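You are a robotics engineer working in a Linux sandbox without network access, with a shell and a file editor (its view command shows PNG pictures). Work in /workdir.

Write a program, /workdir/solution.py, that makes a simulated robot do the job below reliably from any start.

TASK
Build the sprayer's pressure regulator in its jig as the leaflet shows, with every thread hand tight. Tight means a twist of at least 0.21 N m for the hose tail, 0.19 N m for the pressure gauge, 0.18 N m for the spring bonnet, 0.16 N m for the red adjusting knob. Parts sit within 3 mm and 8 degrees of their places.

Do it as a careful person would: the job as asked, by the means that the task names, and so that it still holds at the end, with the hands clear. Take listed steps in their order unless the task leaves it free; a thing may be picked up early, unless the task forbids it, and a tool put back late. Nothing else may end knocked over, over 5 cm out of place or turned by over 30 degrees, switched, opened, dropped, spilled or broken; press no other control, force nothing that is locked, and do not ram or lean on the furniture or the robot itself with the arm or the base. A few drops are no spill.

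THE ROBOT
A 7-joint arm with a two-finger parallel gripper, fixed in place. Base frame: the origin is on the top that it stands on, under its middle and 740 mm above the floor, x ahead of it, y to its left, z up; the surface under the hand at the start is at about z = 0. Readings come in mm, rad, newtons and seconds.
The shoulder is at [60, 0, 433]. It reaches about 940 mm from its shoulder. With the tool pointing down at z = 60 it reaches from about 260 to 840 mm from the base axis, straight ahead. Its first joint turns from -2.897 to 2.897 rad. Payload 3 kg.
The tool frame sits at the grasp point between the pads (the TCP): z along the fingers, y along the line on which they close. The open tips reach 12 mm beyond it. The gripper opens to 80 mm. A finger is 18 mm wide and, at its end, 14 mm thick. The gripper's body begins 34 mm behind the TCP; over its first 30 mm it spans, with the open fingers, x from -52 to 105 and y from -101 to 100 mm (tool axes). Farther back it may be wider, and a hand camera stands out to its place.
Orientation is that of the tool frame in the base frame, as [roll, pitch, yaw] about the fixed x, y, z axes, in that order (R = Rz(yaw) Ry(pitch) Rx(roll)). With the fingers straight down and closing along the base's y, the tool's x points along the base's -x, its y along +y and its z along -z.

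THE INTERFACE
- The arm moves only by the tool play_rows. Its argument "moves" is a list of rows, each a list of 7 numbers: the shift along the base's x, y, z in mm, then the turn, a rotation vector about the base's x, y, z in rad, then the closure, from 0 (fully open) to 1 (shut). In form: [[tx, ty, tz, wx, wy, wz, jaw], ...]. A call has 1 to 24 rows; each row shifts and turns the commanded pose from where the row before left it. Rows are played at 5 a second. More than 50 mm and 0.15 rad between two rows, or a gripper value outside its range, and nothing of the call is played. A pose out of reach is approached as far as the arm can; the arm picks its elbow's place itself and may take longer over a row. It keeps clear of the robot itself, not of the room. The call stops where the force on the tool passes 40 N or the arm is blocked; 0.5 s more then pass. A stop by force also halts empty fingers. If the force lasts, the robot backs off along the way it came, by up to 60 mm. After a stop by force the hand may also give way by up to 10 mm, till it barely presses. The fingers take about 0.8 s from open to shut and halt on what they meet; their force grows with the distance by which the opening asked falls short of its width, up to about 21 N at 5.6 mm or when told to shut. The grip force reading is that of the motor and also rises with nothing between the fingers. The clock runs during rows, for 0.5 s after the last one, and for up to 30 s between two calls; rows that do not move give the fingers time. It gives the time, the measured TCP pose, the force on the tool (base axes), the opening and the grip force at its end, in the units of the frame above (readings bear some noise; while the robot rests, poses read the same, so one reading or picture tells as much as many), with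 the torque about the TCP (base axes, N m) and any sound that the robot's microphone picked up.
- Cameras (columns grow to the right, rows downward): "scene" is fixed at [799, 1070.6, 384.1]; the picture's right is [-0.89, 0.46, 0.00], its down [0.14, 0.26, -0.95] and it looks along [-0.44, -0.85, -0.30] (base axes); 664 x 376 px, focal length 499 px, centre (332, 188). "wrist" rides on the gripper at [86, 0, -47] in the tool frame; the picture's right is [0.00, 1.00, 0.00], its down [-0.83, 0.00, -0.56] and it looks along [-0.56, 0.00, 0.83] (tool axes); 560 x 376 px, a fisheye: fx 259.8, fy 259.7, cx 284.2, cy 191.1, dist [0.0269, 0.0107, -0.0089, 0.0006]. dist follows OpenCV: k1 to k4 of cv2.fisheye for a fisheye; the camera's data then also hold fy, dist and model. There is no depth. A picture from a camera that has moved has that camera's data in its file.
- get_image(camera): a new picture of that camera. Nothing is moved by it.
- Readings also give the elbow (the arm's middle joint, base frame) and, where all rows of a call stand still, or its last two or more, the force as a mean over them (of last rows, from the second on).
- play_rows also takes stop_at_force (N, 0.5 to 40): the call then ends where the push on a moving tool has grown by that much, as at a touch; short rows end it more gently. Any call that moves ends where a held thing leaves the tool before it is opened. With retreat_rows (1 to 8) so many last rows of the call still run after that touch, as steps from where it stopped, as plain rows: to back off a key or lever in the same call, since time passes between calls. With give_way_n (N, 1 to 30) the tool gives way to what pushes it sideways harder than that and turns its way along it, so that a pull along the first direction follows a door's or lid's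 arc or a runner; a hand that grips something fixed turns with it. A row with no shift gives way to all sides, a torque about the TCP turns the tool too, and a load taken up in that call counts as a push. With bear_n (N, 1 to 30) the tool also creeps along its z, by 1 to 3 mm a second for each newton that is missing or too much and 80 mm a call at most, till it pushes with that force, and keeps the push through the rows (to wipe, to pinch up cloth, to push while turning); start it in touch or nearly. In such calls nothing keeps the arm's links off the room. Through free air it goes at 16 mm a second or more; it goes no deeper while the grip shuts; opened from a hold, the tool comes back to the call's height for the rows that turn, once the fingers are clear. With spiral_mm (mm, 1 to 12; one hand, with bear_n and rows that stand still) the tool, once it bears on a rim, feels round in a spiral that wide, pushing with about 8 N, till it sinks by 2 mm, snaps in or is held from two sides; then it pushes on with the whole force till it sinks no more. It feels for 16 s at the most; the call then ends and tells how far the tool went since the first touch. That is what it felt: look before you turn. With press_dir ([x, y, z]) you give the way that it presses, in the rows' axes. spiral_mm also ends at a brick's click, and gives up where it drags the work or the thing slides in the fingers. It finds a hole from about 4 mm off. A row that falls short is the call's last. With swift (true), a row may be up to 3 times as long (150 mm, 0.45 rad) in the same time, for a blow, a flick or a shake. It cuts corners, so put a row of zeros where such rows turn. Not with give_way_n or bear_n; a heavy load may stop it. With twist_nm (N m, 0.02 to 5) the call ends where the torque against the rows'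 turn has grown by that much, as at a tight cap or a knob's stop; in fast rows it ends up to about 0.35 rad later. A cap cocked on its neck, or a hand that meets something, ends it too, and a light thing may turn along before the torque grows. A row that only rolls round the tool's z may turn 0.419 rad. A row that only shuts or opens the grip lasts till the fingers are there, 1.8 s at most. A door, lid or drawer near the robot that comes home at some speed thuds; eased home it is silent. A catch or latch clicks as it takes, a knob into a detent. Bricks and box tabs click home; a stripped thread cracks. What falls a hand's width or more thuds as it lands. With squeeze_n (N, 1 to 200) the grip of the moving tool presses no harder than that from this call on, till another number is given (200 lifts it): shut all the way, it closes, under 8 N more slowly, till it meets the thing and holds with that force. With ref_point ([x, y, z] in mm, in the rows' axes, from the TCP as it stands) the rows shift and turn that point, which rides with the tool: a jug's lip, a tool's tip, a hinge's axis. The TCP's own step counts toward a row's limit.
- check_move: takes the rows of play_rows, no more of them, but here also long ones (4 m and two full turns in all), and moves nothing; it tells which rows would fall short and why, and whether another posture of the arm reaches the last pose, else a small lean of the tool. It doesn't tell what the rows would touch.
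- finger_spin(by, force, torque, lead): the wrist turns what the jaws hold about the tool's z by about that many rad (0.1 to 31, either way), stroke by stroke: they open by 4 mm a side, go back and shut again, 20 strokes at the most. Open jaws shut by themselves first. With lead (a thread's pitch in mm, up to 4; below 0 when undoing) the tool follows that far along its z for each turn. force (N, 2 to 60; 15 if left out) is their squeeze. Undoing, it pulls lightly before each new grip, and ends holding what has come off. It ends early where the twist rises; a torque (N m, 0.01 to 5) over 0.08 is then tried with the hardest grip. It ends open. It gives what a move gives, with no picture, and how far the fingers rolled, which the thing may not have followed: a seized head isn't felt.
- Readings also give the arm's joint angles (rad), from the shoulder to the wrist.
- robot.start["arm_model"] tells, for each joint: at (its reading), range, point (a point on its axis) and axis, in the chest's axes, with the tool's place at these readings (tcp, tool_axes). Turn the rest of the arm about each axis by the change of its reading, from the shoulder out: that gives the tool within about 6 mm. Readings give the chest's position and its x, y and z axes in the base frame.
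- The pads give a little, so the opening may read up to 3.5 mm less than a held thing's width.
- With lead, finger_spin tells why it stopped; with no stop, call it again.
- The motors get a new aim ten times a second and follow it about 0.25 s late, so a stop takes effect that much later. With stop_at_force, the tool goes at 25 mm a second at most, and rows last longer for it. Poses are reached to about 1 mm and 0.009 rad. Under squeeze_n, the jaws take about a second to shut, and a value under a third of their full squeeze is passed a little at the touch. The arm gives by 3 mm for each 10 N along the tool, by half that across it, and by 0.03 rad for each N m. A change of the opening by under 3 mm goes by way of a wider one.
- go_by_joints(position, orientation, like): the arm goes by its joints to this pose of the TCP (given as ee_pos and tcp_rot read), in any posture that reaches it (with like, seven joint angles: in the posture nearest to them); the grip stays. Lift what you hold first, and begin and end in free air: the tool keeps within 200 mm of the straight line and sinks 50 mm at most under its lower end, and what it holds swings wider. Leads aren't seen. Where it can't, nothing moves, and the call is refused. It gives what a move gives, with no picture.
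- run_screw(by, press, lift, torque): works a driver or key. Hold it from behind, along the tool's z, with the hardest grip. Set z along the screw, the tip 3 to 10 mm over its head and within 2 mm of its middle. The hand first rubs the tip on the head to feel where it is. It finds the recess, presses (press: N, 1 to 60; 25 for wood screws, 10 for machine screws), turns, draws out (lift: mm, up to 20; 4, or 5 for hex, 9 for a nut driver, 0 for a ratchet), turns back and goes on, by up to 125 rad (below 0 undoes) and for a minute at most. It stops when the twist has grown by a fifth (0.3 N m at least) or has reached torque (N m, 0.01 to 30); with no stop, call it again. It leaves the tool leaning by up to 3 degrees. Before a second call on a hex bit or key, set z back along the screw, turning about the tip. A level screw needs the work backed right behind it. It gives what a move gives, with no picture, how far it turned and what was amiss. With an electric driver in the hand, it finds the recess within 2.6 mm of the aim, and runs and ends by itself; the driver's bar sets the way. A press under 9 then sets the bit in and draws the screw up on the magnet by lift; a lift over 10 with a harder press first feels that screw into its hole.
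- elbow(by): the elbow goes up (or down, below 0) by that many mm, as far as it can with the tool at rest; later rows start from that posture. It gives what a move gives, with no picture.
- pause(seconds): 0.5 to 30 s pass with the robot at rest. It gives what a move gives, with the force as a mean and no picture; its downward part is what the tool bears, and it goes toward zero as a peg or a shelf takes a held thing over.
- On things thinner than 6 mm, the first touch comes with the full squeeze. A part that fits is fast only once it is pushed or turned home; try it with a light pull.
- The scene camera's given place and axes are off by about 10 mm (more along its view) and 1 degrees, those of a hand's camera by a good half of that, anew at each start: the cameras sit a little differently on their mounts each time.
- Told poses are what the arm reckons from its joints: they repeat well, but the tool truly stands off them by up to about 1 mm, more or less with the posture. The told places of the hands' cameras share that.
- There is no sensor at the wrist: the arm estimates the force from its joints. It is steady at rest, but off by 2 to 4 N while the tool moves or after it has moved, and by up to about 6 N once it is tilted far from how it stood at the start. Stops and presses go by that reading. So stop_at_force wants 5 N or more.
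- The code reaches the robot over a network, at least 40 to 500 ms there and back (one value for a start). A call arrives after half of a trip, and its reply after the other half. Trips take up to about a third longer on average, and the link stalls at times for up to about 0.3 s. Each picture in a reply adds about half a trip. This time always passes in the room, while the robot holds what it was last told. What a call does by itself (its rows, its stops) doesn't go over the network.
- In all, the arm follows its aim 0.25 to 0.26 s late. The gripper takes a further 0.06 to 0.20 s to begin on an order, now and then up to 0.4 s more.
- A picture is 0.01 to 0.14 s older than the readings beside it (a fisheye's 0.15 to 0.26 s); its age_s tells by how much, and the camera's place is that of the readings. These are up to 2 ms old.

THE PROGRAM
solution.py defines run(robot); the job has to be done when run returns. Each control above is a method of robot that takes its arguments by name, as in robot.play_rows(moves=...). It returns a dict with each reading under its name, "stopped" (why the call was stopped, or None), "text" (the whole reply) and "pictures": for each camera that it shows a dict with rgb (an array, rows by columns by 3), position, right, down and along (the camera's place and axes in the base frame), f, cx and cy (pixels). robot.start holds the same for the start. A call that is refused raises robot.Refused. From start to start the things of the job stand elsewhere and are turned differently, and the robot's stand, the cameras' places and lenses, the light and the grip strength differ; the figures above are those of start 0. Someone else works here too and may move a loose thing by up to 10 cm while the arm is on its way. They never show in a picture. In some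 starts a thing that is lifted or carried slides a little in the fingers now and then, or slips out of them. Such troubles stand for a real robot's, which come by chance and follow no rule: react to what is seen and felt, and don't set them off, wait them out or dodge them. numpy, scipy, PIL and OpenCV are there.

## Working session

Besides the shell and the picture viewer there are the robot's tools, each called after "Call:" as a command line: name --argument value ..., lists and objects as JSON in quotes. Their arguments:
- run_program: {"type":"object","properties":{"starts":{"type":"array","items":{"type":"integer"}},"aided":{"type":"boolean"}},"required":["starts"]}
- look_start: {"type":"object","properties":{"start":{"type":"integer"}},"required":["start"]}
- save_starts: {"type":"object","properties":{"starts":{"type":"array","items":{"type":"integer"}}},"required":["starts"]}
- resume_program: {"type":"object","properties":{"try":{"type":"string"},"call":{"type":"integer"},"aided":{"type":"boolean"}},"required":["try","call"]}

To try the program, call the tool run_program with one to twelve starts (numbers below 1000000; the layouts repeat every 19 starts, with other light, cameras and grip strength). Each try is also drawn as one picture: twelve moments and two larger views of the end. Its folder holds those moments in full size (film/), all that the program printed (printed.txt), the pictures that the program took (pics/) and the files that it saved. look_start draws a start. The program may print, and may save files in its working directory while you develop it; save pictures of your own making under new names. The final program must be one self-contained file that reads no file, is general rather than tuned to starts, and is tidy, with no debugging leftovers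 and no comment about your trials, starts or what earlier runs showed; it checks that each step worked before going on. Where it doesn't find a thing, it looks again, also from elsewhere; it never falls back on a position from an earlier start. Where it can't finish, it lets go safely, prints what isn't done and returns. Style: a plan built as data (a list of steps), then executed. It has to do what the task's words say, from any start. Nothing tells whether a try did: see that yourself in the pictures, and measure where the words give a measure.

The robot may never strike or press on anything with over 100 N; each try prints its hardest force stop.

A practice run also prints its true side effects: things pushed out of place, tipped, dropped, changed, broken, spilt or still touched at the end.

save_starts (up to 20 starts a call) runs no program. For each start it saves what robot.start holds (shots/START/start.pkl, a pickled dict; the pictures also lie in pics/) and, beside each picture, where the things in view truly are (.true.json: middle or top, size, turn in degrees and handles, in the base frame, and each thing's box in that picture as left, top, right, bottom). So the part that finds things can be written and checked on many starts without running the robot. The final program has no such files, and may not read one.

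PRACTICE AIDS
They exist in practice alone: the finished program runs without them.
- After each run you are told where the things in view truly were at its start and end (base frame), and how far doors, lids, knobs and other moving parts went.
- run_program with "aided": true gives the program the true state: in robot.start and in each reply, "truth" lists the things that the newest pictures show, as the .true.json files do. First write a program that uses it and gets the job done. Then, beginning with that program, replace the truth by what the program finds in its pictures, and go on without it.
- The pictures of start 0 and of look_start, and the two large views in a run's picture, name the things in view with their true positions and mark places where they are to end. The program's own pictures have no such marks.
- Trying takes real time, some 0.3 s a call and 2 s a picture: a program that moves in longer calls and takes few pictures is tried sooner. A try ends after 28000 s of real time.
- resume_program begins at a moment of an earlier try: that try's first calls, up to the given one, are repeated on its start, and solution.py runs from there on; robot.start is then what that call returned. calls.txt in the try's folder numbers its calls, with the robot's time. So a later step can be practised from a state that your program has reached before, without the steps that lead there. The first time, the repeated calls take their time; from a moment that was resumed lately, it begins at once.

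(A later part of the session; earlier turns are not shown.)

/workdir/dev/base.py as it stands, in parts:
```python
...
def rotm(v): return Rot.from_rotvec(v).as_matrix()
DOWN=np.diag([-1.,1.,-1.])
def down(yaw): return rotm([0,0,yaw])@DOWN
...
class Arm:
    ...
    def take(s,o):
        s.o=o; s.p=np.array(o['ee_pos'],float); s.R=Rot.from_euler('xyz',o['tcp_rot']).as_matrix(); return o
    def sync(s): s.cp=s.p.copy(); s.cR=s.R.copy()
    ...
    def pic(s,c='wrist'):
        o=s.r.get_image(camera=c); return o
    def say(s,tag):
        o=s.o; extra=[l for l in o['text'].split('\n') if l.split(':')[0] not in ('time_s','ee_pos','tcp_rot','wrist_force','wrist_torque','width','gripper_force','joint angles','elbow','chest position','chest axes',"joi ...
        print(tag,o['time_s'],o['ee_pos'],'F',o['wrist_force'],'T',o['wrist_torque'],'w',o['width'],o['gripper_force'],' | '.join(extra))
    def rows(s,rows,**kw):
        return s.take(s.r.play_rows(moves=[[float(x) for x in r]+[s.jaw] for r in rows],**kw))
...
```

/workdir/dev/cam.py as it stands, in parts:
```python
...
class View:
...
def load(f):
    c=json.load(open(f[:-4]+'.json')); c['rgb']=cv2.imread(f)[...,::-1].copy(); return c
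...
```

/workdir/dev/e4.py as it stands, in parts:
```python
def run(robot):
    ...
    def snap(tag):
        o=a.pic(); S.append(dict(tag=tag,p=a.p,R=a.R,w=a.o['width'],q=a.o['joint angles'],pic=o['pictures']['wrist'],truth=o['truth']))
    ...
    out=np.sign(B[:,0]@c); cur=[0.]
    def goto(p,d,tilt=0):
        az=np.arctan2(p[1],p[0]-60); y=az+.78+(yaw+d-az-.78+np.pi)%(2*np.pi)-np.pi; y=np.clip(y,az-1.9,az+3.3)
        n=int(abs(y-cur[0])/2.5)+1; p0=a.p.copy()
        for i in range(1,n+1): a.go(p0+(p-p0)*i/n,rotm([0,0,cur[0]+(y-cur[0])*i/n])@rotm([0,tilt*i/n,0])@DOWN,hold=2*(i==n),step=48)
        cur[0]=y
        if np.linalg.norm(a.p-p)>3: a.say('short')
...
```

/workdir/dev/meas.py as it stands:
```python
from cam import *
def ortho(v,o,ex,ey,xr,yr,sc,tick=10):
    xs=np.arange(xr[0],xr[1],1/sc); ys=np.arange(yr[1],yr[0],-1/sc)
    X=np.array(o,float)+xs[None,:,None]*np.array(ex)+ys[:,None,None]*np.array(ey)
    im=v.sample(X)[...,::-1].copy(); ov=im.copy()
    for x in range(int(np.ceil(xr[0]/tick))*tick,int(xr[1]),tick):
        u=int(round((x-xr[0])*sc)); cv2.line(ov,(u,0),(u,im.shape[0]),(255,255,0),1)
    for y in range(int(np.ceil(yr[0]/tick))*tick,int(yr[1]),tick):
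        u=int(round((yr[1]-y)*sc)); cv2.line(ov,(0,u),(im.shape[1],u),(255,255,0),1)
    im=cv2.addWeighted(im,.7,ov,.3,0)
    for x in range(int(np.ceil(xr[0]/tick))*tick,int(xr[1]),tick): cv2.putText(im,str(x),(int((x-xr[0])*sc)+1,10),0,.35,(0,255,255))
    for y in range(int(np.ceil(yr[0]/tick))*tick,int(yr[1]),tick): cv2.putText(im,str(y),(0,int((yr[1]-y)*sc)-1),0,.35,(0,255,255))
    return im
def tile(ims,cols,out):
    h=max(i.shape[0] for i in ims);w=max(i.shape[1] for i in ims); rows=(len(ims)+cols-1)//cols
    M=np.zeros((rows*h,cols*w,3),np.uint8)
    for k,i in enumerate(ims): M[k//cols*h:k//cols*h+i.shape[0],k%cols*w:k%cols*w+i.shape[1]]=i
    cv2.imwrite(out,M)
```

View /workdir/m0.png

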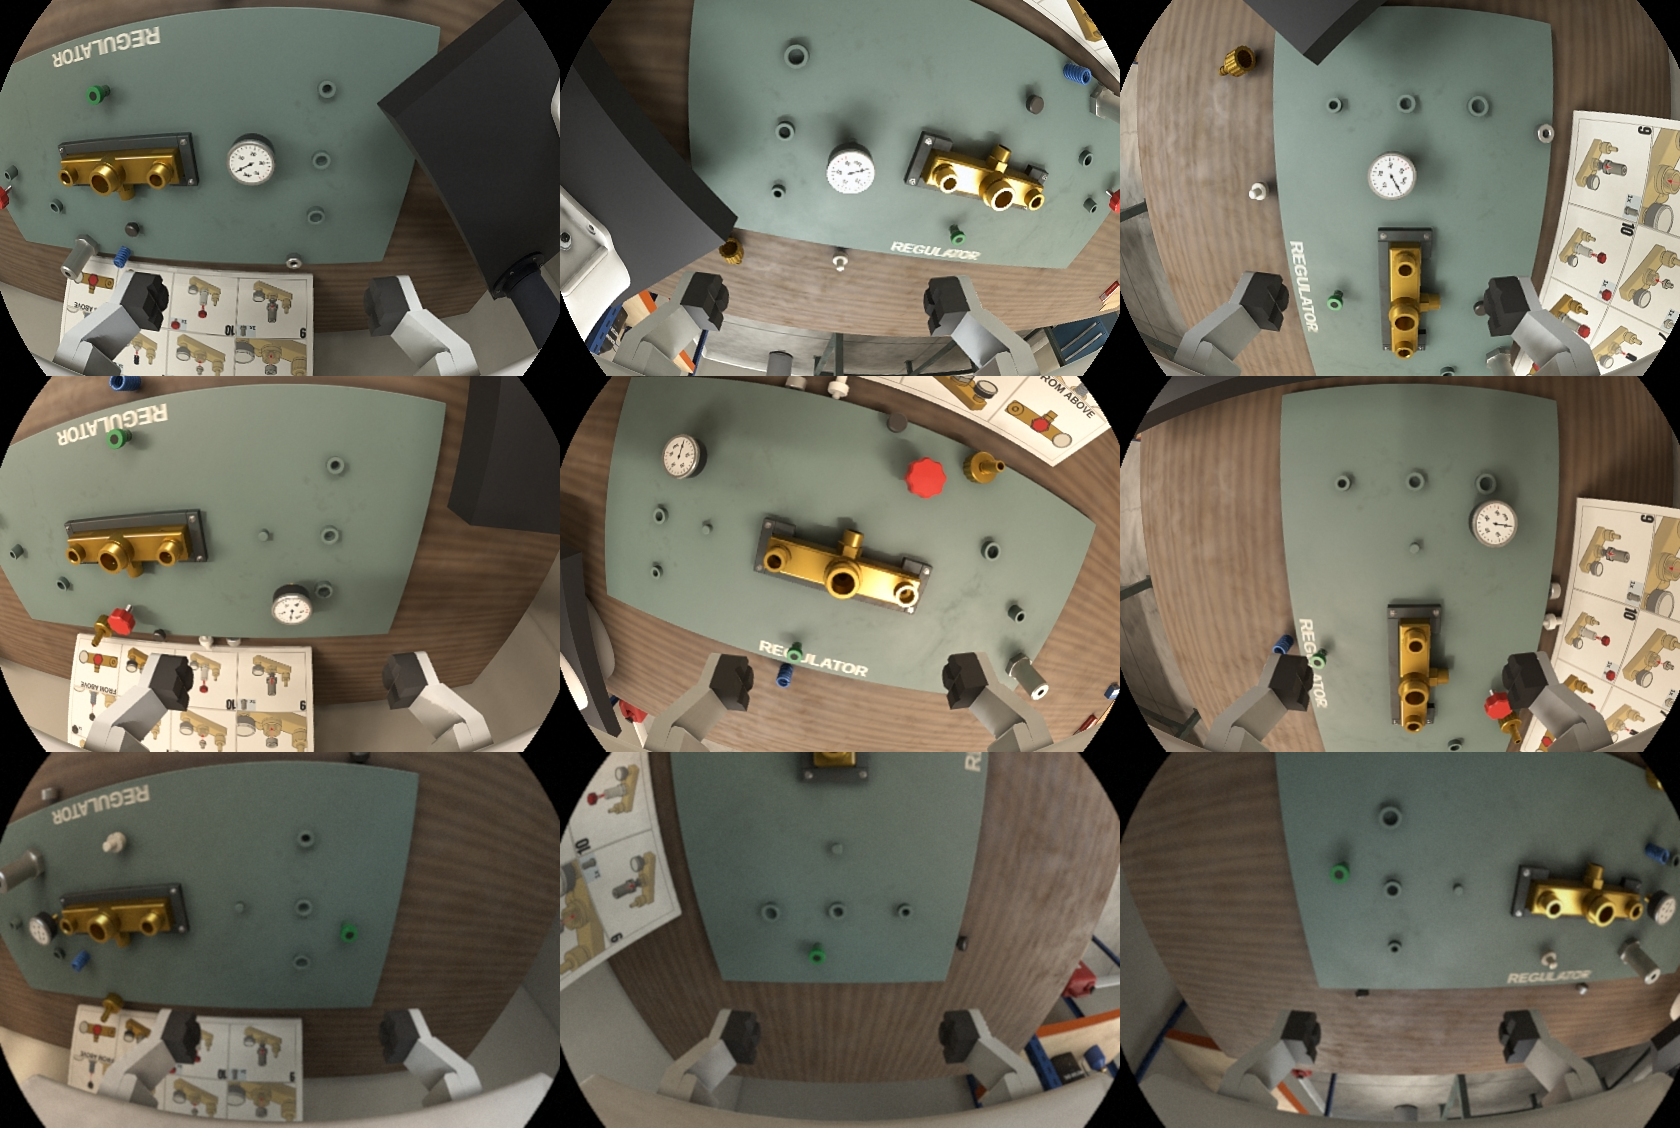

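```bash
cd /workdir/dev; cat > kin.py <<'E'
class Kinematics:
    """The arm's geometry, used to choose postures and to keep its links off the room."""

    def __init__(self, start):
        model, chest = start["arm_model"], np.array(start["chest position"])
        self.at = np.array(model["at"])
        self.low, self.high = np.array(model["range"]).T
        self.points = np.array(model["point"]) + chest
        self.axes = np.array(model["axis"])
        self.tcp = np.array(model["tcp"]) + chest
        self.rot = Rot.from_matrix(np.array(model["tool_axes"]).T).as_matrix()

    def forward(self, q):
        """Returns the joints' points and axes, and the tool's position and rotation."""
        rot, shift, points, axes = np.eye(3), np.zeros(3), [], []
        for point, axis, turn in zip(self.points, self.axes, rotm(self.axes * (q - self.at)[:, None])):
            points.append(rot @ point + shift)
            axes.append(rot @ axis)
            rot = rot @ turn
            shift = points[-1] - rot @ point
        return np.array(points), np.array(axes), rot @ self.tcp + shift, rot @ self.rot

    def solve(self, pos, rot, seed, ease=0.3):
        """Joint angles for a pose, near the seed and with the elbow up, or None."""
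        q = np.array(seed, float)
        for i in range(60):
            points, axes, tcp, now = self.forward(q)
            miss = np.r_[(pos - tcp) / 400, Rot.from_matrix(rot @ now.T).as_rotvec()]
            settling = ease and i < 30
            if not settling and np.abs(miss).max() < 1e-3:
                return q
            jac = np.r_[np.cross(axes, tcp - points).T / 400, axes.T]
            inverse = jac.T @ np.linalg.inv(jac @ jac.T + 1e-3 * np.eye(6))
            step = inverse @ miss
            if settling:
                pull = 4 * (np.clip(q, self.low + 0.3, self.high - 0.3) - q) - q * [0, 0, 2, 0, 0.5, 0, 0]
                step += ease * (pull - inverse @ jac @ pull)
            q = np.clip(q + step / max(1, 2.5 * np.abs(step).max()), self.low + 0.04, self.high - 0.04)
        return None
E
cat > k1.py <<'E'
from cam import *
import time
exec(open('kin.py').read())
st=pickle.load(open('../shots/20/start.pkl','rb')); K=Kinematics(st)
S=pickle.load(open('../runs/007_start20/e.pkl','rb'))
print([round(np.linalg.norm(K.forward(np.array(s['q']))[2]-s['p']),1) for s in S[1:]])
D=np.diag([-1.,1,-1]);t=time.time()
for r in (220,250,300,400,500,700,800,840,850,870,900):
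  for tilt in (0,-.3):
    print(r,tilt,K.solve(np.array([r,0,30.]),rotm([0,tilt,0])@D,[0,.6,0,2.2,0,.3,0]))
for v in ([0,.8,0],[0,1.5,0],[.8,0,0],[1.5,0,0],[0,-.8,0]): print(v,K.solve(np.array([520,0,80.]),rotm(v)@D,[0,.6,0,2.2,0,.3,0]))
print(time.time()-t)
E
python3 k1.py
cat > e5.py <<'E'
def run(robot):
    a=Arm(robot); K=Kinematics(robot.start); S=[]
    def jump(p,R,y=0):
        az=np.arctan2(p[1],p[0]-60); q=K.solve(np.array(p,float),R,[az,.4,0,2.2,0,.5,az-y])
        try: a.take(robot.go_by_joints(position=list(map(float,p)),orientation=Rot.from_matrix(R).as_euler('xyz').tolist(),like=q.tolist()))
        except robot.Refused as e: print('refused',e)
        a.sync(); a.say('jump'); print(q.round(2),a.o['joint angles'])
    c=robot.start['pictures']['scene']; d=np.array(c['along']); p=np.array(c['position'])+d*380-[0,0,70]; y=np.arctan2(d[1],d[0])
    for k in (0,1,2):
        jump(p,down(y+k*np.pi/2),y+k*np.pi/2); o=a.pic('scene'); S.append(dict(p=a.p,R=a.R,pic=o['pictures']['scene']))
    for az in (60,0,-50):
        az=np.radians(az); u=np.array([np.cos(az),np.sin(az),0]); jump(u*330+[0,0,260],rotm([0,0,az])@rotm([0,.5,0])@DOWN,az); o=a.pic(); S.append(dict(p=a.p,R=a.R,pic=o['pictures']['wrist']))
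    jump([420,0,90],down(np.pi),np.pi); o=a.pic(); S.append(dict(p=a.p,R=a.R,pic=o['pictures']['wrist']))
    pickle.dump(S,open('e.pkl','wb'))
    for y in (0,90,180):
        jump([330,60,130],down(np.radians(y+12)),np.radians(y+12))
        for t in ([286,4,32],[238,54,35],[214,109,15]):
            print(y,t,robot.check_move(moves=[[t[0]-330,t[1]-60,0,0,0,0,0.5],[0,0,t[2]-130,0,0,0,0.5]]))
E
cat base.py kin.py e5.py > ../solution.py
```

```text
[np.float64(0.3), np.float64(0.7), np.float64(1.1), np.float64(0.9), np.float64(0.6), np.float64(0.6), np.float64(0.5), np.float64(0.5), np.float64(0.4), np.float64(0.7), np.float64(0.1), np.float64(0.6), np.float64(1.0), np.float64(0.6), np.float64(0.8), np.float64(0.7), np.float64(0.8), np.float64(0.3), np.float64(0.2), np.float64(1.0)]
220 0 None
220 -0.3 None
250 0 None
250 -0.3 None
300 0 [ 0.     0.741  0.     2.927  0.    -0.526  0.001]
300 -0.3 None
400 0 [ 0.     0.669 -0.     2.706  0.    -0.234  0.001]
400 -0.3 None
500 0 [ 0.     0.704 -0.     2.432  0.     0.005  0.   ]
500 -0.3 [ 0.     0.799 -0.     2.527  0.    -0.483  0.   ]
700 0 [0.    0.969 0.    1.711 0.    0.461 0.   ]
700 -0.3 [ 0.     0.961 -0.     1.891 -0.    -0.011  0.   ]
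800 0 [0.    1.246 0.    1.127 0.    0.769 0.   ]
800 -0.3 [ 0.     1.157 -0.     1.43  -0.     0.254  0.   ]
840 0 [0.    1.552 0.    0.54  0.    1.049 0.   ]
840 -0.3 [ 0.     1.279 -0.     1.171 -0.     0.391  0.   ]
850 0 None
850 -0.3 [ 0.     1.319 -0.     1.09  -0.     0.433  0.   ]
870 0 None
870 -0.3 [ 0.     1.423 -0.     0.884 -0.     0.535  0.   ]
900 0 None
900 -0.3 None
[0, 0.8, 0] [0.    0.836 0.    1.802 0.    1.304 0.   ]
[0, 1.5, 0] [0.    1.469 0.    0.85  0.    2.323 0.   ]
[0.8, 0, 0] [-0.377  0.666  0.165  2.224  1.04   0.804 -1.184]
[1.5, 0, 0] [-0.612  1.017  0.184  1.905  1.017  1.482 -1.295]
[0, -0.8, 0] None
0.14750218391418457
```

Call:
run_program --starts '[6]' --aided true

```text
start 6: the program crashed; ended at 21 s after 14 calls; force stops 0; side effects: none; picture: runs/008_start6/film.png
truly, at the start (base frame, mm): steel seat ring middle [611.0, 228.0, 20.0], turned 144.0 degrees; white valve poppet middle [703.0, 375.0, 29.0], turned 166.0 degrees; blue valve spring middle [410.0, 301.0, 29.0], turned 30.0 degrees; spring button middle [566.0, 524.0, 22.0], turned -94.0 degrees; green outlet strainer middle [511.0, 561.0, 12.0], turned -25.0 degrees; hose tail middle [395.0, 221.0, 38.0], turned 157.0 degrees; pressure gauge middle [610.0, 391.0, 34.0], turned -59.0 degrees; spring bonnet middle [530.0, 154.0, 47.0], turned -11.0 degrees; red adjusting knob middle [358.0, 342.0, 33.0], turned -132.0 degrees; regulator body middle [482.0, 296.0, 39.0], turned -135.0 degrees; regulator board middle [481.0, 297.0, 16.0], turned -135.0 degrees
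truly, at the end (base frame, mm): steel seat ring middle [611.0, 228.0, 20.0], turned 144.0 degrees; white valve poppet middle [703.0, 375.0, 29.0], turned 166.0 degrees; blue valve spring middle [410.0, 301.0, 29.0], turned 30.0 degrees; spring button middle [566.0, 524.0, 22.0], turned -94.0 degrees; green outlet strainer middle [511.0, 561.0, 12.0], turned -25.0 degrees; hose tail middle [395.0, 221.0, 38.0], turned 157.0 degrees; pressure gauge middle [610.0, 391.0, 34.0], turned -59.0 degrees; spring bonnet middle [530.0, 154.0, 47.0], turned -11.0 degrees; red adjusting knob middle [358.0, 342.0, 33.0], turned -132.0 degrees; regulator leaflet middle [707.0, 124.0, 133.0], turned -136.0 degrees; regulator board middle [481.0, 297.0, 16.0], turned -135.0 degrees; regulator body middle [482.0, 296.0, 39.0], turned -135.0 degrees
truly, parts that move: service kit box left lid wing turns from 90 (shut) to 0 (open) degrees: 0 at the start, 0 to 0 on the way, 0 at the end
jump 1.6 [41.4, 367.0, 286.6] F [1.6, 1.0, 0.9] T [0.02, 0.31, 0.07] w 80.0 0.1 
[ 1.62 -0.28  0.    2.81 -0.    0.61  1.45] [1.573, -0.284, 0.054, 2.81, 0.023, 0.616, 1.433]
jump 4.5 [41.8, 367.1, 286.2] F [-2.0, 1.3, -1.1] T [0.13, -0.29, 0.02] w 80.0 0.1 
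[ 1.62 -0.28  0.    2.81 -0.    0.61 -0.12] [1.623, -0.284, -0.003, 2.813, 0.003, 0.611, -0.129]
jump 7.4 [41.8, 367.3, 285.9] F [0.2, 0.0, -0.1] T [0.11, 0.16, 0.08] w 80.0 0.1 
[ 1.62 -0.28  0.    2.81 -0.    0.61 -1.69] [1.593, -0.283, 0.028, 2.81, 0.019, 0.613, -1.709]
jump 10.6 [165.2, 285.8, 260.2] F [-0.6, 2.2, 0.0] T [-0.15, -0.06, 0.08] w 80.0 0.1 
[ 1.19 -0.12 -0.    2.67  0.07  1.09  0.09] [1.133, -0.124, 0.051, 2.676, 0.084, 1.087, 0.08]
jump 13.3 [329.6, -0.2, 259.7] F [-0.2, 0.6, 0.1] T [0.05, 0.1, -0.01] w 80.0 0.1 
[-0.   -0.22  0.    2.78 -0.    1.08 -0.  ] [0.019, -0.22, -0.021, 2.78, -0.005, 1.08, -0.002]
jump 15.8 [212.0, -253.2, 260.2] F [0.0, -1.7, -0.4] T [0.35, 0.1, 0.1] w 80.0 0.0 
[-1.   -0.15  0.    2.7  -0.07  1.08 -0.08] [-1.018, -0.147, 0.017, 2.702, -0.061, 1.086, -0.087]
jump 20.6 [419.7, 0.5, 90.0] F [-0.1, -0.8, -0.7] T [0.12, -0.06, 0.16] w 80.0 0.0 
[-0.    0.44  0.    2.75 -0.   -0.05 -3.14] [-0.007, 0.436, -0.014, 2.754, -0.093, -0.052, -3.068]
Traceback (most recent call last):
  File "solution.py", line 93, in run
    jump([330,60,130],down(np.radians(y+12)),np.radians(y+12))
    ~~~~^^^^^^^^^^^^^^^^^^^^^^^^^^^^^^^^^^^^^^^^^^^^^^^^^^^^^^
  File "solution.py", line 82, in jump
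    try: a.take(robot.go_by_joints(position=list(map(float,p)),orientation=Rot.from_matrix(R).as_euler('xyz').tolist(),like=q.tolist()))
                                                                                                                            ^^^^^^^^
AttributeError: 'NoneType' object has no attribute 'tolist'
```

```bash
cd /workdir/dev; cat > m4.py <<'E'
from meas import *
S=pickle.load(open('../runs/008_start6/e.pkl','rb')); ims=[]
for k,s in enumerate(S[:3]):
    v=View(s['pic']); ims.append(ortho(v,s['p'],s['R'][:,0 if k==1 else 1],[0,0,1],(-140,140),(-30,230),2.3,20))
for s in S[3:6]:
    v=View(s['pic']); ims.append(ortho(v,[0,0,100],[1,0,0],[0,1,0],(-200,400),(-300,300),1.07,50))
tile(ims,3,'../m0.png')
E
python3 m4.py
```

```text
(no output)
```

View /workdir/m0.png

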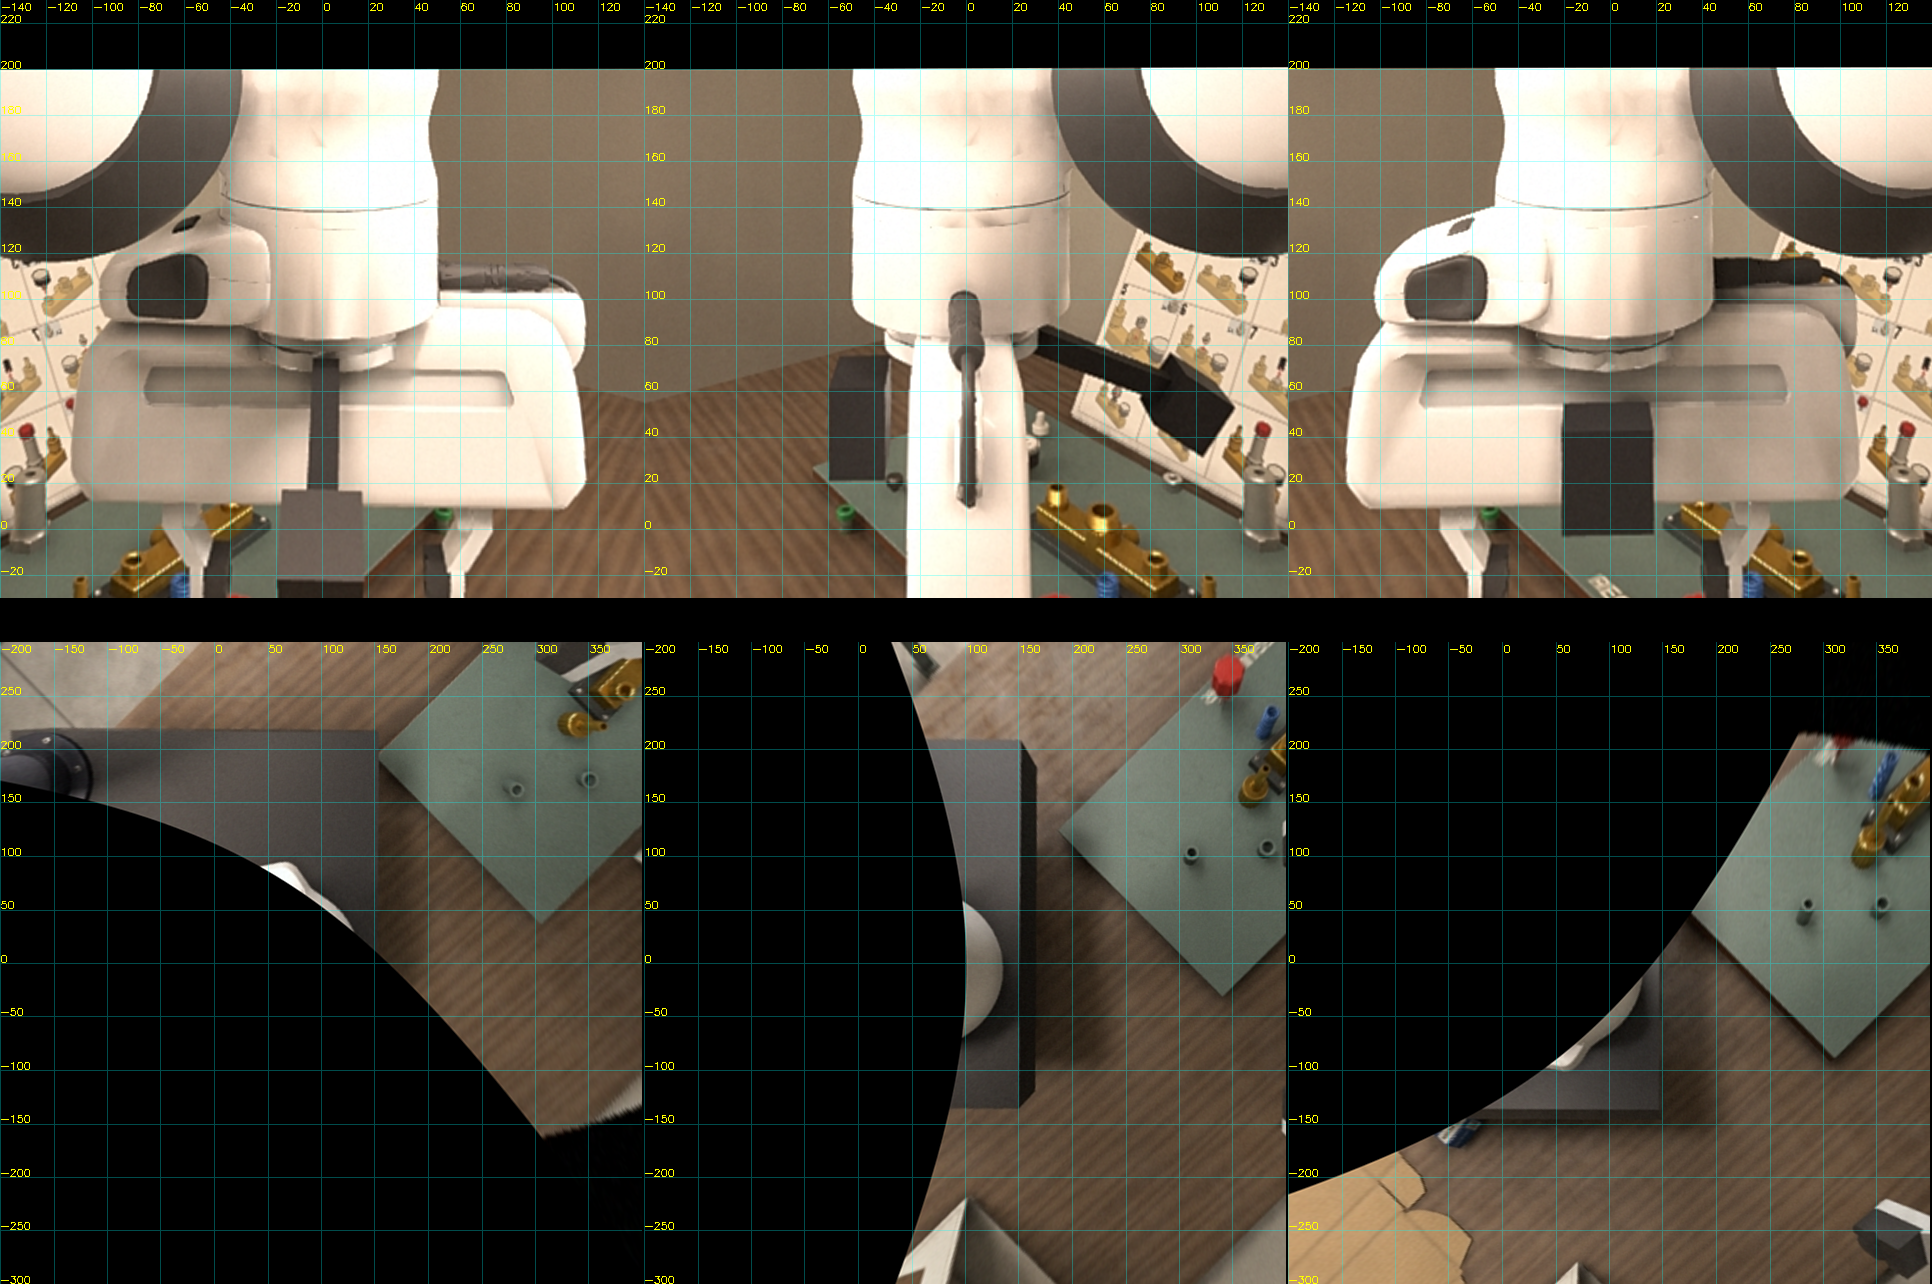

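```bash
cd /workdir/dev; python3 - <<'E'
s=open('e4.py').read()
i=s.index('    def goto'); j=s.index('    P=[(n,')
s=s[:i]+'''    K=Kinematics(robot.start)
    def goto(p,d,tilt=0):
        az=np.arctan2(p[1],p[0]-60); y=az+.78+(yaw+d-az-.78+np.pi)%(2*np.pi)-np.pi; y=np.clip(y,az-1.75,az+3.3)
        R=rotm([0,0,y])@rotm([0,tilt,0])@DOWN; q=K.solve(p,R,[az,.4,0,2.2,0,.5,az-y])
        if q is None: print('noik',p); return
        try: a.take(robot.go_by_joints(position=list(map(float,p)),orientation=Rot.from_matrix(R).as_euler('xyz').tolist(),like=q.tolist()))
        except robot.Refused as e: print('refused',e)
        a.rows([[0]*6])
    o=0 if out>0 else np.pi; h=out*1.25
    for x,y,z,d,t in [(-170,-70,200,h,.25),(20,-70,200,h,0),(210,-70,200,h,.25),(220,0,200,0,.3),(210,40,200,-h,.25),(20,40,200,-h,.4),(-170,40,200,-h,.25),(-110,-30,200,0,.35),(0,-10,110,-h,0),(0,-10,110,0,0),(0,-10,110,h,0)]:
        goto(c+B@[x*out,y,z],o+d,t); snap('survey')
'''+s[j:]
open('e6.py','w').write(s)
E
cat base.py kin.py lay.py e6.py > ../solution.py
```

```text
(no output)
```

Call:
run_program --starts '[40,41,42,44,45,46,47,49,50,52,53,56]' --aided true

```text
start 40: the program ran to its end; ended at 76 s after 58 calls; force stops 0; side effects: none; picture: runs/009_start40/film.png
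truly, at the start (base frame, mm): steel seat ring middle [247.0, 498.0, 20.0], turned -69.0 degrees; white valve poppet middle [274.0, 439.0, 15.0], turned 176.0 degrees; blue valve spring middle [277.0, 583.0, 29.0], turned 87.0 degrees; spring button middle [124.0, 314.0, 22.0], turned -102.0 degrees; green outlet strainer middle [202.0, 393.0, 26.0], turned -144.0 degrees; hose tail middle [153.0, 647.0, 38.0], turned -7.0 degrees; pressure gauge middle [283.0, 730.0, 34.0], turned -50.0 degrees; spring bonnet middle [346.0, 683.0, 47.0], turned 169.0 degrees; red adjusting knob middle [253.0, 800.0, 33.0], turned -107.0 degrees; regulator body middle [155.0, 552.0, 39.0], turned 45.0 degrees; regulator board middle [155.0, 552.0, 16.0], turned 45.0 degrees; regulator leaflet middle [-101.0, 679.0, 133.0], turned 46.0 degrees
truly, at the end (base frame, mm): steel seat ring middle [247.0, 498.0, 20.0], turned -69.0 degrees; white valve poppet middle [274.0, 439.0, 15.0], turned 176.0 degrees; blue valve spring middle [277.0, 583.0, 29.0], turned 87.0 degrees; spring button middle [124.0, 314.0, 22.0], turned -102.0 degrees; green outlet strainer middle [202.0, 393.0, 26.0], turned -144.0 degrees; hose tail middle [153.0, 647.0, 38.0], turned -7.0 degrees; pressure gauge middle [283.0, 730.0, 34.0], turned -50.0 degrees; spring bonnet middle [346.0, 683.0, 47.0], turned 169.0 degrees; red adjusting knob middle [253.0, 800.0, 33.0], turned -107.0 degrees; regulator body middle [155.0, 552.0, 39.0], turned 45.0 degrees; regulator board middle [155.0, 552.0, 16.0], turned 45.0 degrees; regulator leaflet middle [-101.0, 679.0, 133.0], turned 46.0 degrees
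noik [310.56349186 707.56349186 200.        ]

start 41: the program ran to its end; ended at 75 s after 58 calls; force stops 0; side effects: none; picture: runs/009_start41/film.png
truly, at the start (base frame, mm): steel seat ring middle [368.0, 44.0, 20.0], turned 174.0 degrees; white valve poppet middle [627.0, 103.0, 29.0], turned 75.0 degrees; blue valve spring middle [725.0, 203.0, 29.0], turned 7.0 degrees; spring button middle [561.0, 116.0, 22.0], turned 55.0 degrees; green outlet strainer middle [370.0, 197.0, 26.0], turned 146.0 degrees; hose tail middle [612.0, 407.0, 38.0], turned 174.0 degrees; pressure gauge middle [361.0, 271.0, 20.0], turned 164.0 degrees; spring bonnet middle [427.0, 223.0, 47.0], turned -103.0 degrees; red adjusting knob middle [481.0, 41.0, 33.0], turned 124.0 degrees; regulator leaflet middle [652.0, -70.0, 133.0], turned -134.0 degrees; regulator body middle [482.0, 155.0, 39.0], turned -135.0 degrees; regulator board middle [481.0, 155.0, 16.0], turned -135.0 degrees
truly, at the end (base frame, mm): steel seat ring middle [368.0, 44.0, 20.0], turned 174.0 degrees; white valve poppet middle [627.0, 103.0, 29.0], turned 75.0 degrees; blue valve spring middle [725.0, 203.0, 29.0], turned 7.0 degrees; spring button middle [561.0, 116.0, 22.0], turned 55.0 degrees; green outlet strainer middle [370.0, 197.0, 26.0], turned 146.0 degrees; hose tail middle [612.0, 407.0, 38.0], turned 174.0 degrees; pressure gauge middle [361.0, 271.0, 20.0], turned 164.0 degrees; spring bonnet middle [427.0, 223.0, 47.0], turned -103.0 degrees; red adjusting knob middle [481.0, 41.0, 33.0], turned 124.0 degrees; regulator body middle [482.0, 155.0, 39.0], turned -135.0 degrees; regulator board middle [481.0, 155.0, 16.0], turned -135.0 degrees;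 regulator leaflet middle [652.0, -70.0, 133.0], turned -134.0 degrees
noik [311.29437252  84.28932188 200.        ]

start 42: the program ran to its end; ended at 71 s after 58 calls; force stops 0; side effects: none; picture: runs/009_start42/film.png
truly, at the start (base frame, mm): steel seat ring middle [165.0, 679.0, 20.0], turned -103.0 degrees; white valve poppet middle [374.0, 681.0, 29.0], turned 148.0 degrees; blue valve spring middle [416.0, 597.0, 29.0], turned 57.0 degrees; spring button middle [164.0, 631.0, 22.0], turned 61.0 degrees; green outlet strainer middle [418.0, 450.0, 26.0], turned -18.0 degrees; hose tail middle [212.0, 547.0, 38.0], turned 9.0 degrees; pressure gauge middle [278.0, 211.0, 34.0], turned -126.0 degrees; spring bonnet middle [345.0, 321.0, 47.0], turned 156.0 degrees; red adjusting knob middle [416.0, 536.0, 33.0], turned -8.0 degrees; regulator body middle [281.0, 500.0, 39.0], turned -90.0 degrees; regulator board middle [280.0, 500.0, 16.0], turned -90.0 degrees; regulator leaflet middle [560.0, 500.0, 133.0], turned -90.0 degrees
truly, at the end (base frame, mm): steel seat ring middle [165.0, 679.0, 20.0], turned -103.0 degrees; white valve poppet middle [374.0, 681.0, 29.0], turned 148.0 degrees; blue valve spring middle [416.0, 597.0, 29.0], turned 57.0 degrees; spring button middle [164.0, 631.0, 22.0], turned 61.0 degrees; green outlet strainer middle [418.0, 450.0, 26.0], turned -18.0 degrees; hose tail middle [175.0, 592.0, 38.0], turned 15.0 degrees; pressure gauge middle [278.0, 211.0, 34.0], turned -126.0 degrees; spring bonnet middle [345.0, 321.0, 47.0], turned 156.0 degrees; red adjusting knob middle [416.0, 536.0, 33.0], turned -8.0 degrees; regulator body middle [281.0, 500.0, 39.0], turned -90.0 degrees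; regulator board middle [280.0, 500.0, 16.0], turned -90.0 degrees; regulator leaflet middle [560.0, 500.0, 133.0], turned -90.0 degrees
noik [280. 720. 200.]

start 44: the program ran to its end; ended at 62 s after 60 calls; force stops 0; side effects: none; picture: runs/009_start44/film.png
truly, at the start (base frame, mm): steel seat ring middle [611.0, 228.0, 20.0], turned 144.0 degrees; white valve poppet middle [703.0, 375.0, 29.0], turned 166.0 degrees; blue valve spring middle [410.0, 301.0, 29.0], turned 30.0 degrees; spring button middle [567.0, 524.0, 22.0], turned -94.0 degrees; green outlet strainer middle [511.0, 561.0, 12.0], turned -25.0 degrees; hose tail middle [395.0, 221.0, 38.0], turned 157.0 degrees; pressure gauge middle [610.0, 391.0, 34.0], turned -59.0 degrees; spring bonnet middle [530.0, 154.0, 47.0], turned -11.0 degrees; red adjusting knob middle [358.0, 342.0, 33.0], turned -132.0 degrees; regulator leaflet middle [707.0, 124.0, 133.0], turned -136.0 degrees
truly, at the end (base frame, mm): steel seat ring middle [611.0, 228.0, 20.0], turned 144.0 degrees; white valve poppet middle [703.0, 375.0, 29.0], turned 166.0 degrees; blue valve spring middle [410.0, 301.0, 29.0], turned 30.0 degrees; spring button middle [567.0, 524.0, 22.0], turned -94.0 degrees; green outlet strainer middle [511.0, 561.0, 12.0], turned -25.0 degrees; hose tail middle [395.0, 221.0, 38.0], turned 157.0 degrees; pressure gauge middle [610.0, 391.0, 34.0], turned -59.0 degrees; spring bonnet middle [530.0, 154.0, 47.0], turned -11.0 degrees; red adjusting knob middle [358.0, 342.0, 33.0], turned -132.0 degrees; regulator body middle [482.0, 296.0, 39.0], turned -135.0 degrees; regulator board middle [481.0, 297.0, 16.0], turned -135.0 degrees; regulator leaflet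 middle [707.0, 124.0, 133.0], turned -136.0 degrees

start 45: the program ran to its end; ended at 56 s after 60 calls; force stops 0; side effects: none; picture: runs/009_start45/film.png
truly, at the start (base frame, mm): steel seat ring middle [121.0, 561.0, 20.0], turned -85.0 degrees; white valve poppet middle [216.0, 373.0, 29.0], turned -35.0 degrees; blue valve spring middle [269.0, 590.0, 29.0], turned 134.0 degrees; spring button middle [177.0, 589.0, 22.0], turned 52.0 degrees; green outlet strainer middle [136.0, 294.0, 26.0], turned -149.0 degrees; hose tail middle [74.0, 421.0, 38.0], turned 79.0 degrees; pressure gauge middle [441.0, 629.0, 34.0], turned -21.0 degrees; spring bonnet middle [198.0, 641.0, 47.0], turned -163.0 degrees; red adjusting knob middle [239.0, 477.0, 33.0], turned 138.0 degrees; regulator body middle [190.0, 517.0, 39.0], turned 45.0 degrees; regulator board middle [191.0, 516.0, 16.0], turned 45.0 degrees; regulator leaflet middle [-24.0, 702.0, 133.0], turned 45.0 degrees
truly, at the end (base frame, mm): white valve poppet middle [216.0, 373.0, 29.0], turned -35.0 degrees; blue valve spring middle [269.0, 590.0, 29.0], turned 134.0 degrees; green outlet strainer middle [136.0, 294.0, 26.0], turned -149.0 degrees; hose tail middle [74.0, 421.0, 38.0], turned 79.0 degrees; pressure gauge middle [441.0, 629.0, 34.0], turned -21.0 degrees; red adjusting knob middle [239.0, 477.0, 33.0], turned 138.0 degrees; regulator body middle [190.0, 517.0, 39.0], turned 45.0 degrees; regulator board middle [191.0, 516.0, 16.0], turned 45.0 degrees

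start 46: the program ran to its end; ended at 65 s after 58 calls; force stops 0; side effects: none; picture: runs/009_start46/film.png
truly, at the start (base frame, mm): steel seat ring middle [554.0, 124.0, 20.0], turned -153.0 degrees; white valve poppet middle [186.0, 377.0, 29.0], turned -157.0 degrees; blue valve spring middle [481.0, 316.0, 29.0], turned -133.0 degrees; spring button middle [421.0, 56.0, 8.0], turned -112.0 degrees; green outlet strainer middle [469.0, 353.0, 26.0], turned -62.0 degrees; hose tail middle [238.0, 54.0, 24.0], turned -102.0 degrees; pressure gauge middle [316.0, 368.0, 34.0], turned 70.0 degrees; spring bonnet middle [406.0, 359.0, 47.0], turned 103.0 degrees; red adjusting knob middle [685.0, 144.0, 33.0], turned 138.0 degrees; regulator leaflet middle [463.0, 514.0, 133.0], turned 1.0 degrees; regulator body middle [450.0, 231.0, 39.0], turned 0.0 degrees; regulator board middle [450.0, 230.0, 16.0], turned 0.0 degrees
truly, at the end (base frame, mm): steel seat ring middle [554.0, 124.0, 20.0], turned -153.0 degrees; spring button middle [421.0, 56.0, 8.0], turned -112.0 degrees; hose tail middle [238.0, 54.0, 24.0], turned -102.0 degrees; red adjusting knob middle [685.0, 144.0, 33.0], turned 138.0 degrees; regulator body middle [450.0, 231.0, 39.0], turned 0.0 degrees; regulator board middle [450.0, 230.0, 16.0], turned 0.0 degrees; regulator leaflet middle [463.0, 514.0, 133.0], turned 1.0 degrees
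noik [321.82038673  73.01807094 100.        ]

start 47: the program ran to its end; ended at 61 s after 56 calls; force stops 0; side effects: none; picture: runs/009_start47/film.png
truly, at the start (base frame, mm): steel seat ring middle [526.0, -154.0, 20.0], turned -86.0 degrees; white valve poppet middle [431.0, -160.0, 29.0], turned -126.0 degrees; blue valve spring middle [308.0, -202.0, 29.0], turned -91.0 degrees; spring button middle [262.0, -279.0, 22.0], turned 100.0 degrees; green outlet strainer middle [226.0, -237.0, 26.0], turned 88.0 degrees; hose tail middle [359.0, -32.0, 38.0], turned -178.0 degrees; pressure gauge middle [311.0, -380.0, 20.0], turned -3.0 degrees; spring bonnet middle [437.0, -368.0, 47.0], turned -176.0 degrees; red adjusting knob middle [543.0, -337.0, 33.0], turned 171.0 degrees; regulator leaflet middle [572.0, 1.0, 133.0], turned -42.0 degrees; regulator body middle [411.0, -225.0, 39.0], turned -45.0 degrees; regulator board middle [410.0, -226.0, 16.0], turned -45.0 degrees
truly, at the end (base frame, mm): steel seat ring middle [526.0, -154.0, 20.0], turned -86.0 degrees; white valve poppet middle [431.0, -160.0, 29.0], turned -126.0 degrees; blue valve spring middle [308.0, -202.0, 29.0], turned -91.0 degrees; spring button middle [262.0, -279.0, 22.0], turned 100.0 degrees; green outlet strainer middle [226.0, -237.0, 26.0], turned 88.0 degrees; hose tail middle [359.0, -32.0, 38.0], turned -178.0 degrees; pressure gauge middle [311.0, -380.0, 20.0], turned -3.0 degrees; spring bonnet middle [437.0, -368.0, 47.0], turned -176.0 degrees; red adjusting knob middle [543.0, -337.0, 33.0], turned 171.0 degrees; regulator body middle [411.0, -225.0, 39.0], turned -45.0 degrees; regulator board middle [410.0, -226.0, 16.0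], turned -45.0 degrees; regulator leaflet middle [572.0, 1.0, 133.0], turned -42.0 degrees
noik [ 240.29437252 -155.28932188  200.        ]
noik [318.07611845 -77.50757595 200.        ]

start 49: the program ran to its end; ended at 83 s after 58 calls; force stops 0; side effects: none; picture: runs/009_start49/film.png
truly, at the start (base frame, mm): steel seat ring middle [356.0, 765.0, 20.0], turned 116.0 degrees; white valve poppet middle [369.0, 707.0, 29.0], turned 53.0 degrees; blue valve spring middle [65.0, 547.0, 15.0], turned 103.0 degrees; spring button middle [67.0, 704.0, 8.0], turned 62.0 degrees; green outlet strainer middle [305.0, 567.0, 26.0], turned 65.0 degrees; hose tail middle [179.0, 768.0, 38.0], turned -125.0 degrees; pressure gauge middle [141.0, 511.0, 34.0], turned -132.0 degrees; spring bonnet middle [300.0, 282.0, 47.0], turned 99.0 degrees; red adjusting knob middle [316.0, 501.0, 33.0], turned 145.0 degrees
truly, at the end (base frame, mm): steel seat ring middle [356.0, 765.0, 20.0], turned 116.0 degrees; white valve poppet middle [369.0, 707.0, 29.0], turned 53.0 degrees; blue valve spring middle [65.0, 547.0, 15.0], turned 103.0 degrees; spring button middle [67.0, 704.0, 8.0], turned 62.0 degrees; green outlet strainer middle [305.0, 567.0, 26.0], turned 65.0 degrees; hose tail middle [179.0, 768.0, 38.0], turned -125.0 degrees; pressure gauge middle [141.0, 511.0, 34.0], turned -132.0 degrees; spring bonnet middle [300.0, 282.0, 47.0], turned 99.0 degrees; red adjusting knob middle [316.0, 501.0, 33.0], turned 145.0 degrees; regulator body middle [231.0, 550.0, 39.0], turned -90.0 degrees; regulator board middle [230.0, 550.0, 16.0], turned -90.0 degrees; regulator leaflet middle [510.0, 510.0, 133.0], turned -89.0 degrees
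noik [230. 770. 200.]

start 50: the program ran to its end; ended at 83 s after 58 calls; force stops 0; side effects: none; picture: runs/009_start50/film.png
truly, at the start (base frame, mm): steel seat ring middle [491.0, 293.0, 20.0], turned -150.0 degrees; white valve poppet middle [334.0, 299.0, 29.0], turned 178.0 degrees; blue valve spring middle [560.0, 327.0, 29.0], turned -123.0 degrees; spring button middle [366.0, 34.0, 22.0], turned 113.0 degrees; green outlet strainer middle [274.0, 114.0, 26.0], turned 38.0 degrees; hose tail middle [324.0, 41.0, 38.0], turned 96.0 degrees; pressure gauge middle [640.0, 191.0, 34.0], turned 56.0 degrees; spring bonnet middle [509.0, 98.0, 47.0], turned 9.0 degrees; red adjusting knob middle [496.0, 21.0, 19.0], turned -30.0 degrees
truly, at the end (base frame, mm): steel seat ring middle [491.0, 293.0, 20.0], turned -150.0 degrees; blue valve spring middle [560.0, 327.0, 29.0], turned -123.0 degrees; spring button middle [366.0, 34.0, 22.0], turned 113.0 degrees; green outlet strainer middle [274.0, 114.0, 26.0], turned 38.0 degrees; hose tail middle [324.0, 41.0, 38.0], turned 96.0 degrees; pressure gauge middle [640.0, 191.0, 34.0], turned 56.0 degrees; spring bonnet middle [509.0, 98.0, 47.0], turned 9.0 degrees; red adjusting knob middle [496.0, 21.0, 19.0], turned -30.0 degrees; regulator body middle [500.0, 181.0, 39.0], turned 0.0 degrees; regulator board middle [500.0, 180.0, 16.0], turned 0.0 degrees; regulator leaflet middle [497.0, 458.0, 133.0], turned 0.0 degrees
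noik [327.38913928  41.42887256 100.        ]

start 52: the program ran to its end; ended at 74 s after 60 calls; force stops 0; side effects: none; picture: runs/009_start52/film.png
truly, at the start (base frame, mm): steel seat ring middle [315.0, 211.0, 20.0], turned 51.0 degrees; white valve poppet middle [516.0, 514.0, 15.0], turned 115.0 degrees; blue valve spring middle [360.0, 343.0, 15.0], turned 24.0 degrees; spring button middle [505.0, 329.0, 22.0], turned -142.0 degrees; green outlet strainer middle [559.0, 370.0, 26.0], turned 125.0 degrees; hose tail middle [568.0, 481.0, 38.0], turned -74.0 degrees; pressure gauge middle [644.0, 212.0, 34.0], turned -79.0 degrees; spring bonnet middle [480.0, 408.0, 47.0], turned 22.0 degrees; red adjusting knob middle [308.0, 279.0, 19.0], turned 38.0 degrees; regulator body middle [482.0, 225.0, 39.0], turned -135.0 degrees; regulator board middle [481.0, 226.0, 16.0], turned -135.0 degrees
truly, at the end (base frame, mm): steel seat ring middle [315.0, 211.0, 20.0], turned 51.0 degrees; white valve poppet middle [516.0, 514.0, 15.0], turned 115.0 degrees; blue valve spring middle [360.0, 343.0, 15.0], turned 24.0 degrees; spring button middle [505.0, 329.0, 22.0], turned -142.0 degrees; green outlet strainer middle [559.0, 370.0, 26.0], turned 125.0 degrees; hose tail middle [568.0, 481.0, 38.0], turned -74.0 degrees; pressure gauge middle [644.0, 212.0, 34.0], turned -79.0 degrees; spring bonnet middle [480.0, 408.0, 47.0], turned 22.0 degrees; red adjusting knob middle [308.0, 279.0, 19.0], turned 38.0 degrees; regulator body middle [482.0, 225.0, 39.0], turned -135.0 degrees; regulator board middle [481.0, 226.0, 16.0], turned -135.0 degrees; regulator leaflet middle [692.0, 41.0, 133.0], turned -136.0 degrees

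start 53: the program ran to its end; ended at 57 s after 58 calls; force stops 0; side effects: none; picture: runs/009_start53/film.png
truly, at the start (base frame, mm): steel seat ring middle [579.0, 73.0, 20.0], turned -10.0 degrees; white valve poppet middle [620.0, 430.0, 29.0], turned -74.0 degrees; blue valve spring middle [406.0, 239.0, 15.0], turned 2.0 degrees; spring button middle [564.0, 401.0, 8.0], turned -59.0 degrees; green outlet strainer middle [688.0, 426.0, 26.0], turned 74.0 degrees; hose tail middle [770.0, 327.0, 38.0], turned 27.0 degrees; pressure gauge middle [727.0, 240.0, 34.0], turned 48.0 degrees; spring bonnet middle [499.0, 344.0, 33.0], turned 145.0 degrees; red adjusting knob middle [296.0, 28.0, 33.0], turned -91.0 degrees; regulator body middle [552.0, 155.0, 39.0], turned -135.0 degrees; regulator board middle [552.0, 155.0, 16.0], turned -135.0 degrees
truly, at the end (base frame, mm): steel seat ring middle [579.0, 73.0, 20.0], turned -10.0 degrees; white valve poppet middle [620.0, 430.0, 29.0], turned -74.0 degrees; blue valve spring middle [406.0, 239.0, 15.0], turned 2.0 degrees; spring button middle [564.0, 401.0, 8.0], turned -59.0 degrees; green outlet strainer middle [688.0, 426.0, 26.0], turned 74.0 degrees; hose tail middle [770.0, 327.0, 38.0], turned 27.0 degrees; pressure gauge middle [727.0, 240.0, 34.0], turned 48.0 degrees; spring bonnet middle [499.0, 344.0, 33.0], turned 145.0 degrees; red adjusting knob middle [296.0, 28.0, 33.0], turned -91.0 degrees; regulator body middle [552.0, 155.0, 39.0], turned -135.0 degrees; regulator board middle [552.0, 155.0, 16.0], turned -135.0 degrees; regulator leaflet middle [799.0, 15.0, 133.0], turned -136.0 degrees
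noik [328.53339259  31.07748308 100.        ]

start 56: the program ran to its end; ended at 52 s after 52 calls; force stops 0; side effects: none; picture: runs/009_start56/film.png
truly, at the start (base frame, mm): steel seat ring middle [322.0, 0.0, 20.0], turned -171.0 degrees; white valve poppet middle [325.0, 194.0, 29.0], turned 95.0 degrees; blue valve spring middle [323.0, 271.0, 29.0], turned 100.0 degrees; spring button middle [286.0, 4.0, 22.0], turned 105.0 degrees; green outlet strainer middle [400.0, 195.0, 26.0], turned -49.0 degrees; hose tail middle [387.0, 6.0, 38.0], turned 13.0 degrees; pressure gauge middle [529.0, 251.0, 34.0], turned 49.0 degrees; spring bonnet middle [511.0, 47.0, 47.0], turned -6.0 degrees; red adjusting knob middle [679.0, 86.0, 33.0], turned 26.0 degrees; regulator body middle [450.0, 131.0, 39.0], turned 0.0 degrees; regulator board middle [450.0, 130.0, 16.0], turned 0.0 degrees; regulator leaflet middle [482.0, 413.0, 133.0], turned 0.0 degrees
truly, at the end (base frame, mm): steel seat ring middle [322.0, 0.0, 20.0], turned -171.0 degrees; white valve poppet middle [325.0, 194.0, 29.0], turned 95.0 degrees; blue valve spring middle [323.0, 271.0, 29.0], turned 100.0 degrees; spring button middle [286.0, 4.0, 22.0], turned 105.0 degrees; green outlet strainer middle [400.0, 195.0, 26.0], turned -49.0 degrees; hose tail middle [305.0, 46.0, 38.0], turned 21.0 degrees; pressure gauge middle [529.0, 251.0, 34.0], turned 49.0 degrees; spring bonnet middle [511.0, 47.0, 47.0], turned -6.0 degrees; red adjusting knob middle [679.0, 86.0, 33.0], turned 26.0 degrees; regulator body middle [450.0, 131.0, 39.0], turned 0.0 degrees; regulator board middle [450.0, 130.0, 16.0], turned 0.0 degrees; regulator leaflet middle [482.0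, 413.0, 133.0], turned 0.0 degrees
noik [280.  60. 200.]
noik [280. 170. 200.]
noik [329.96772932   4.61493328 100.        ]
noik [330.   0. 100.]
```

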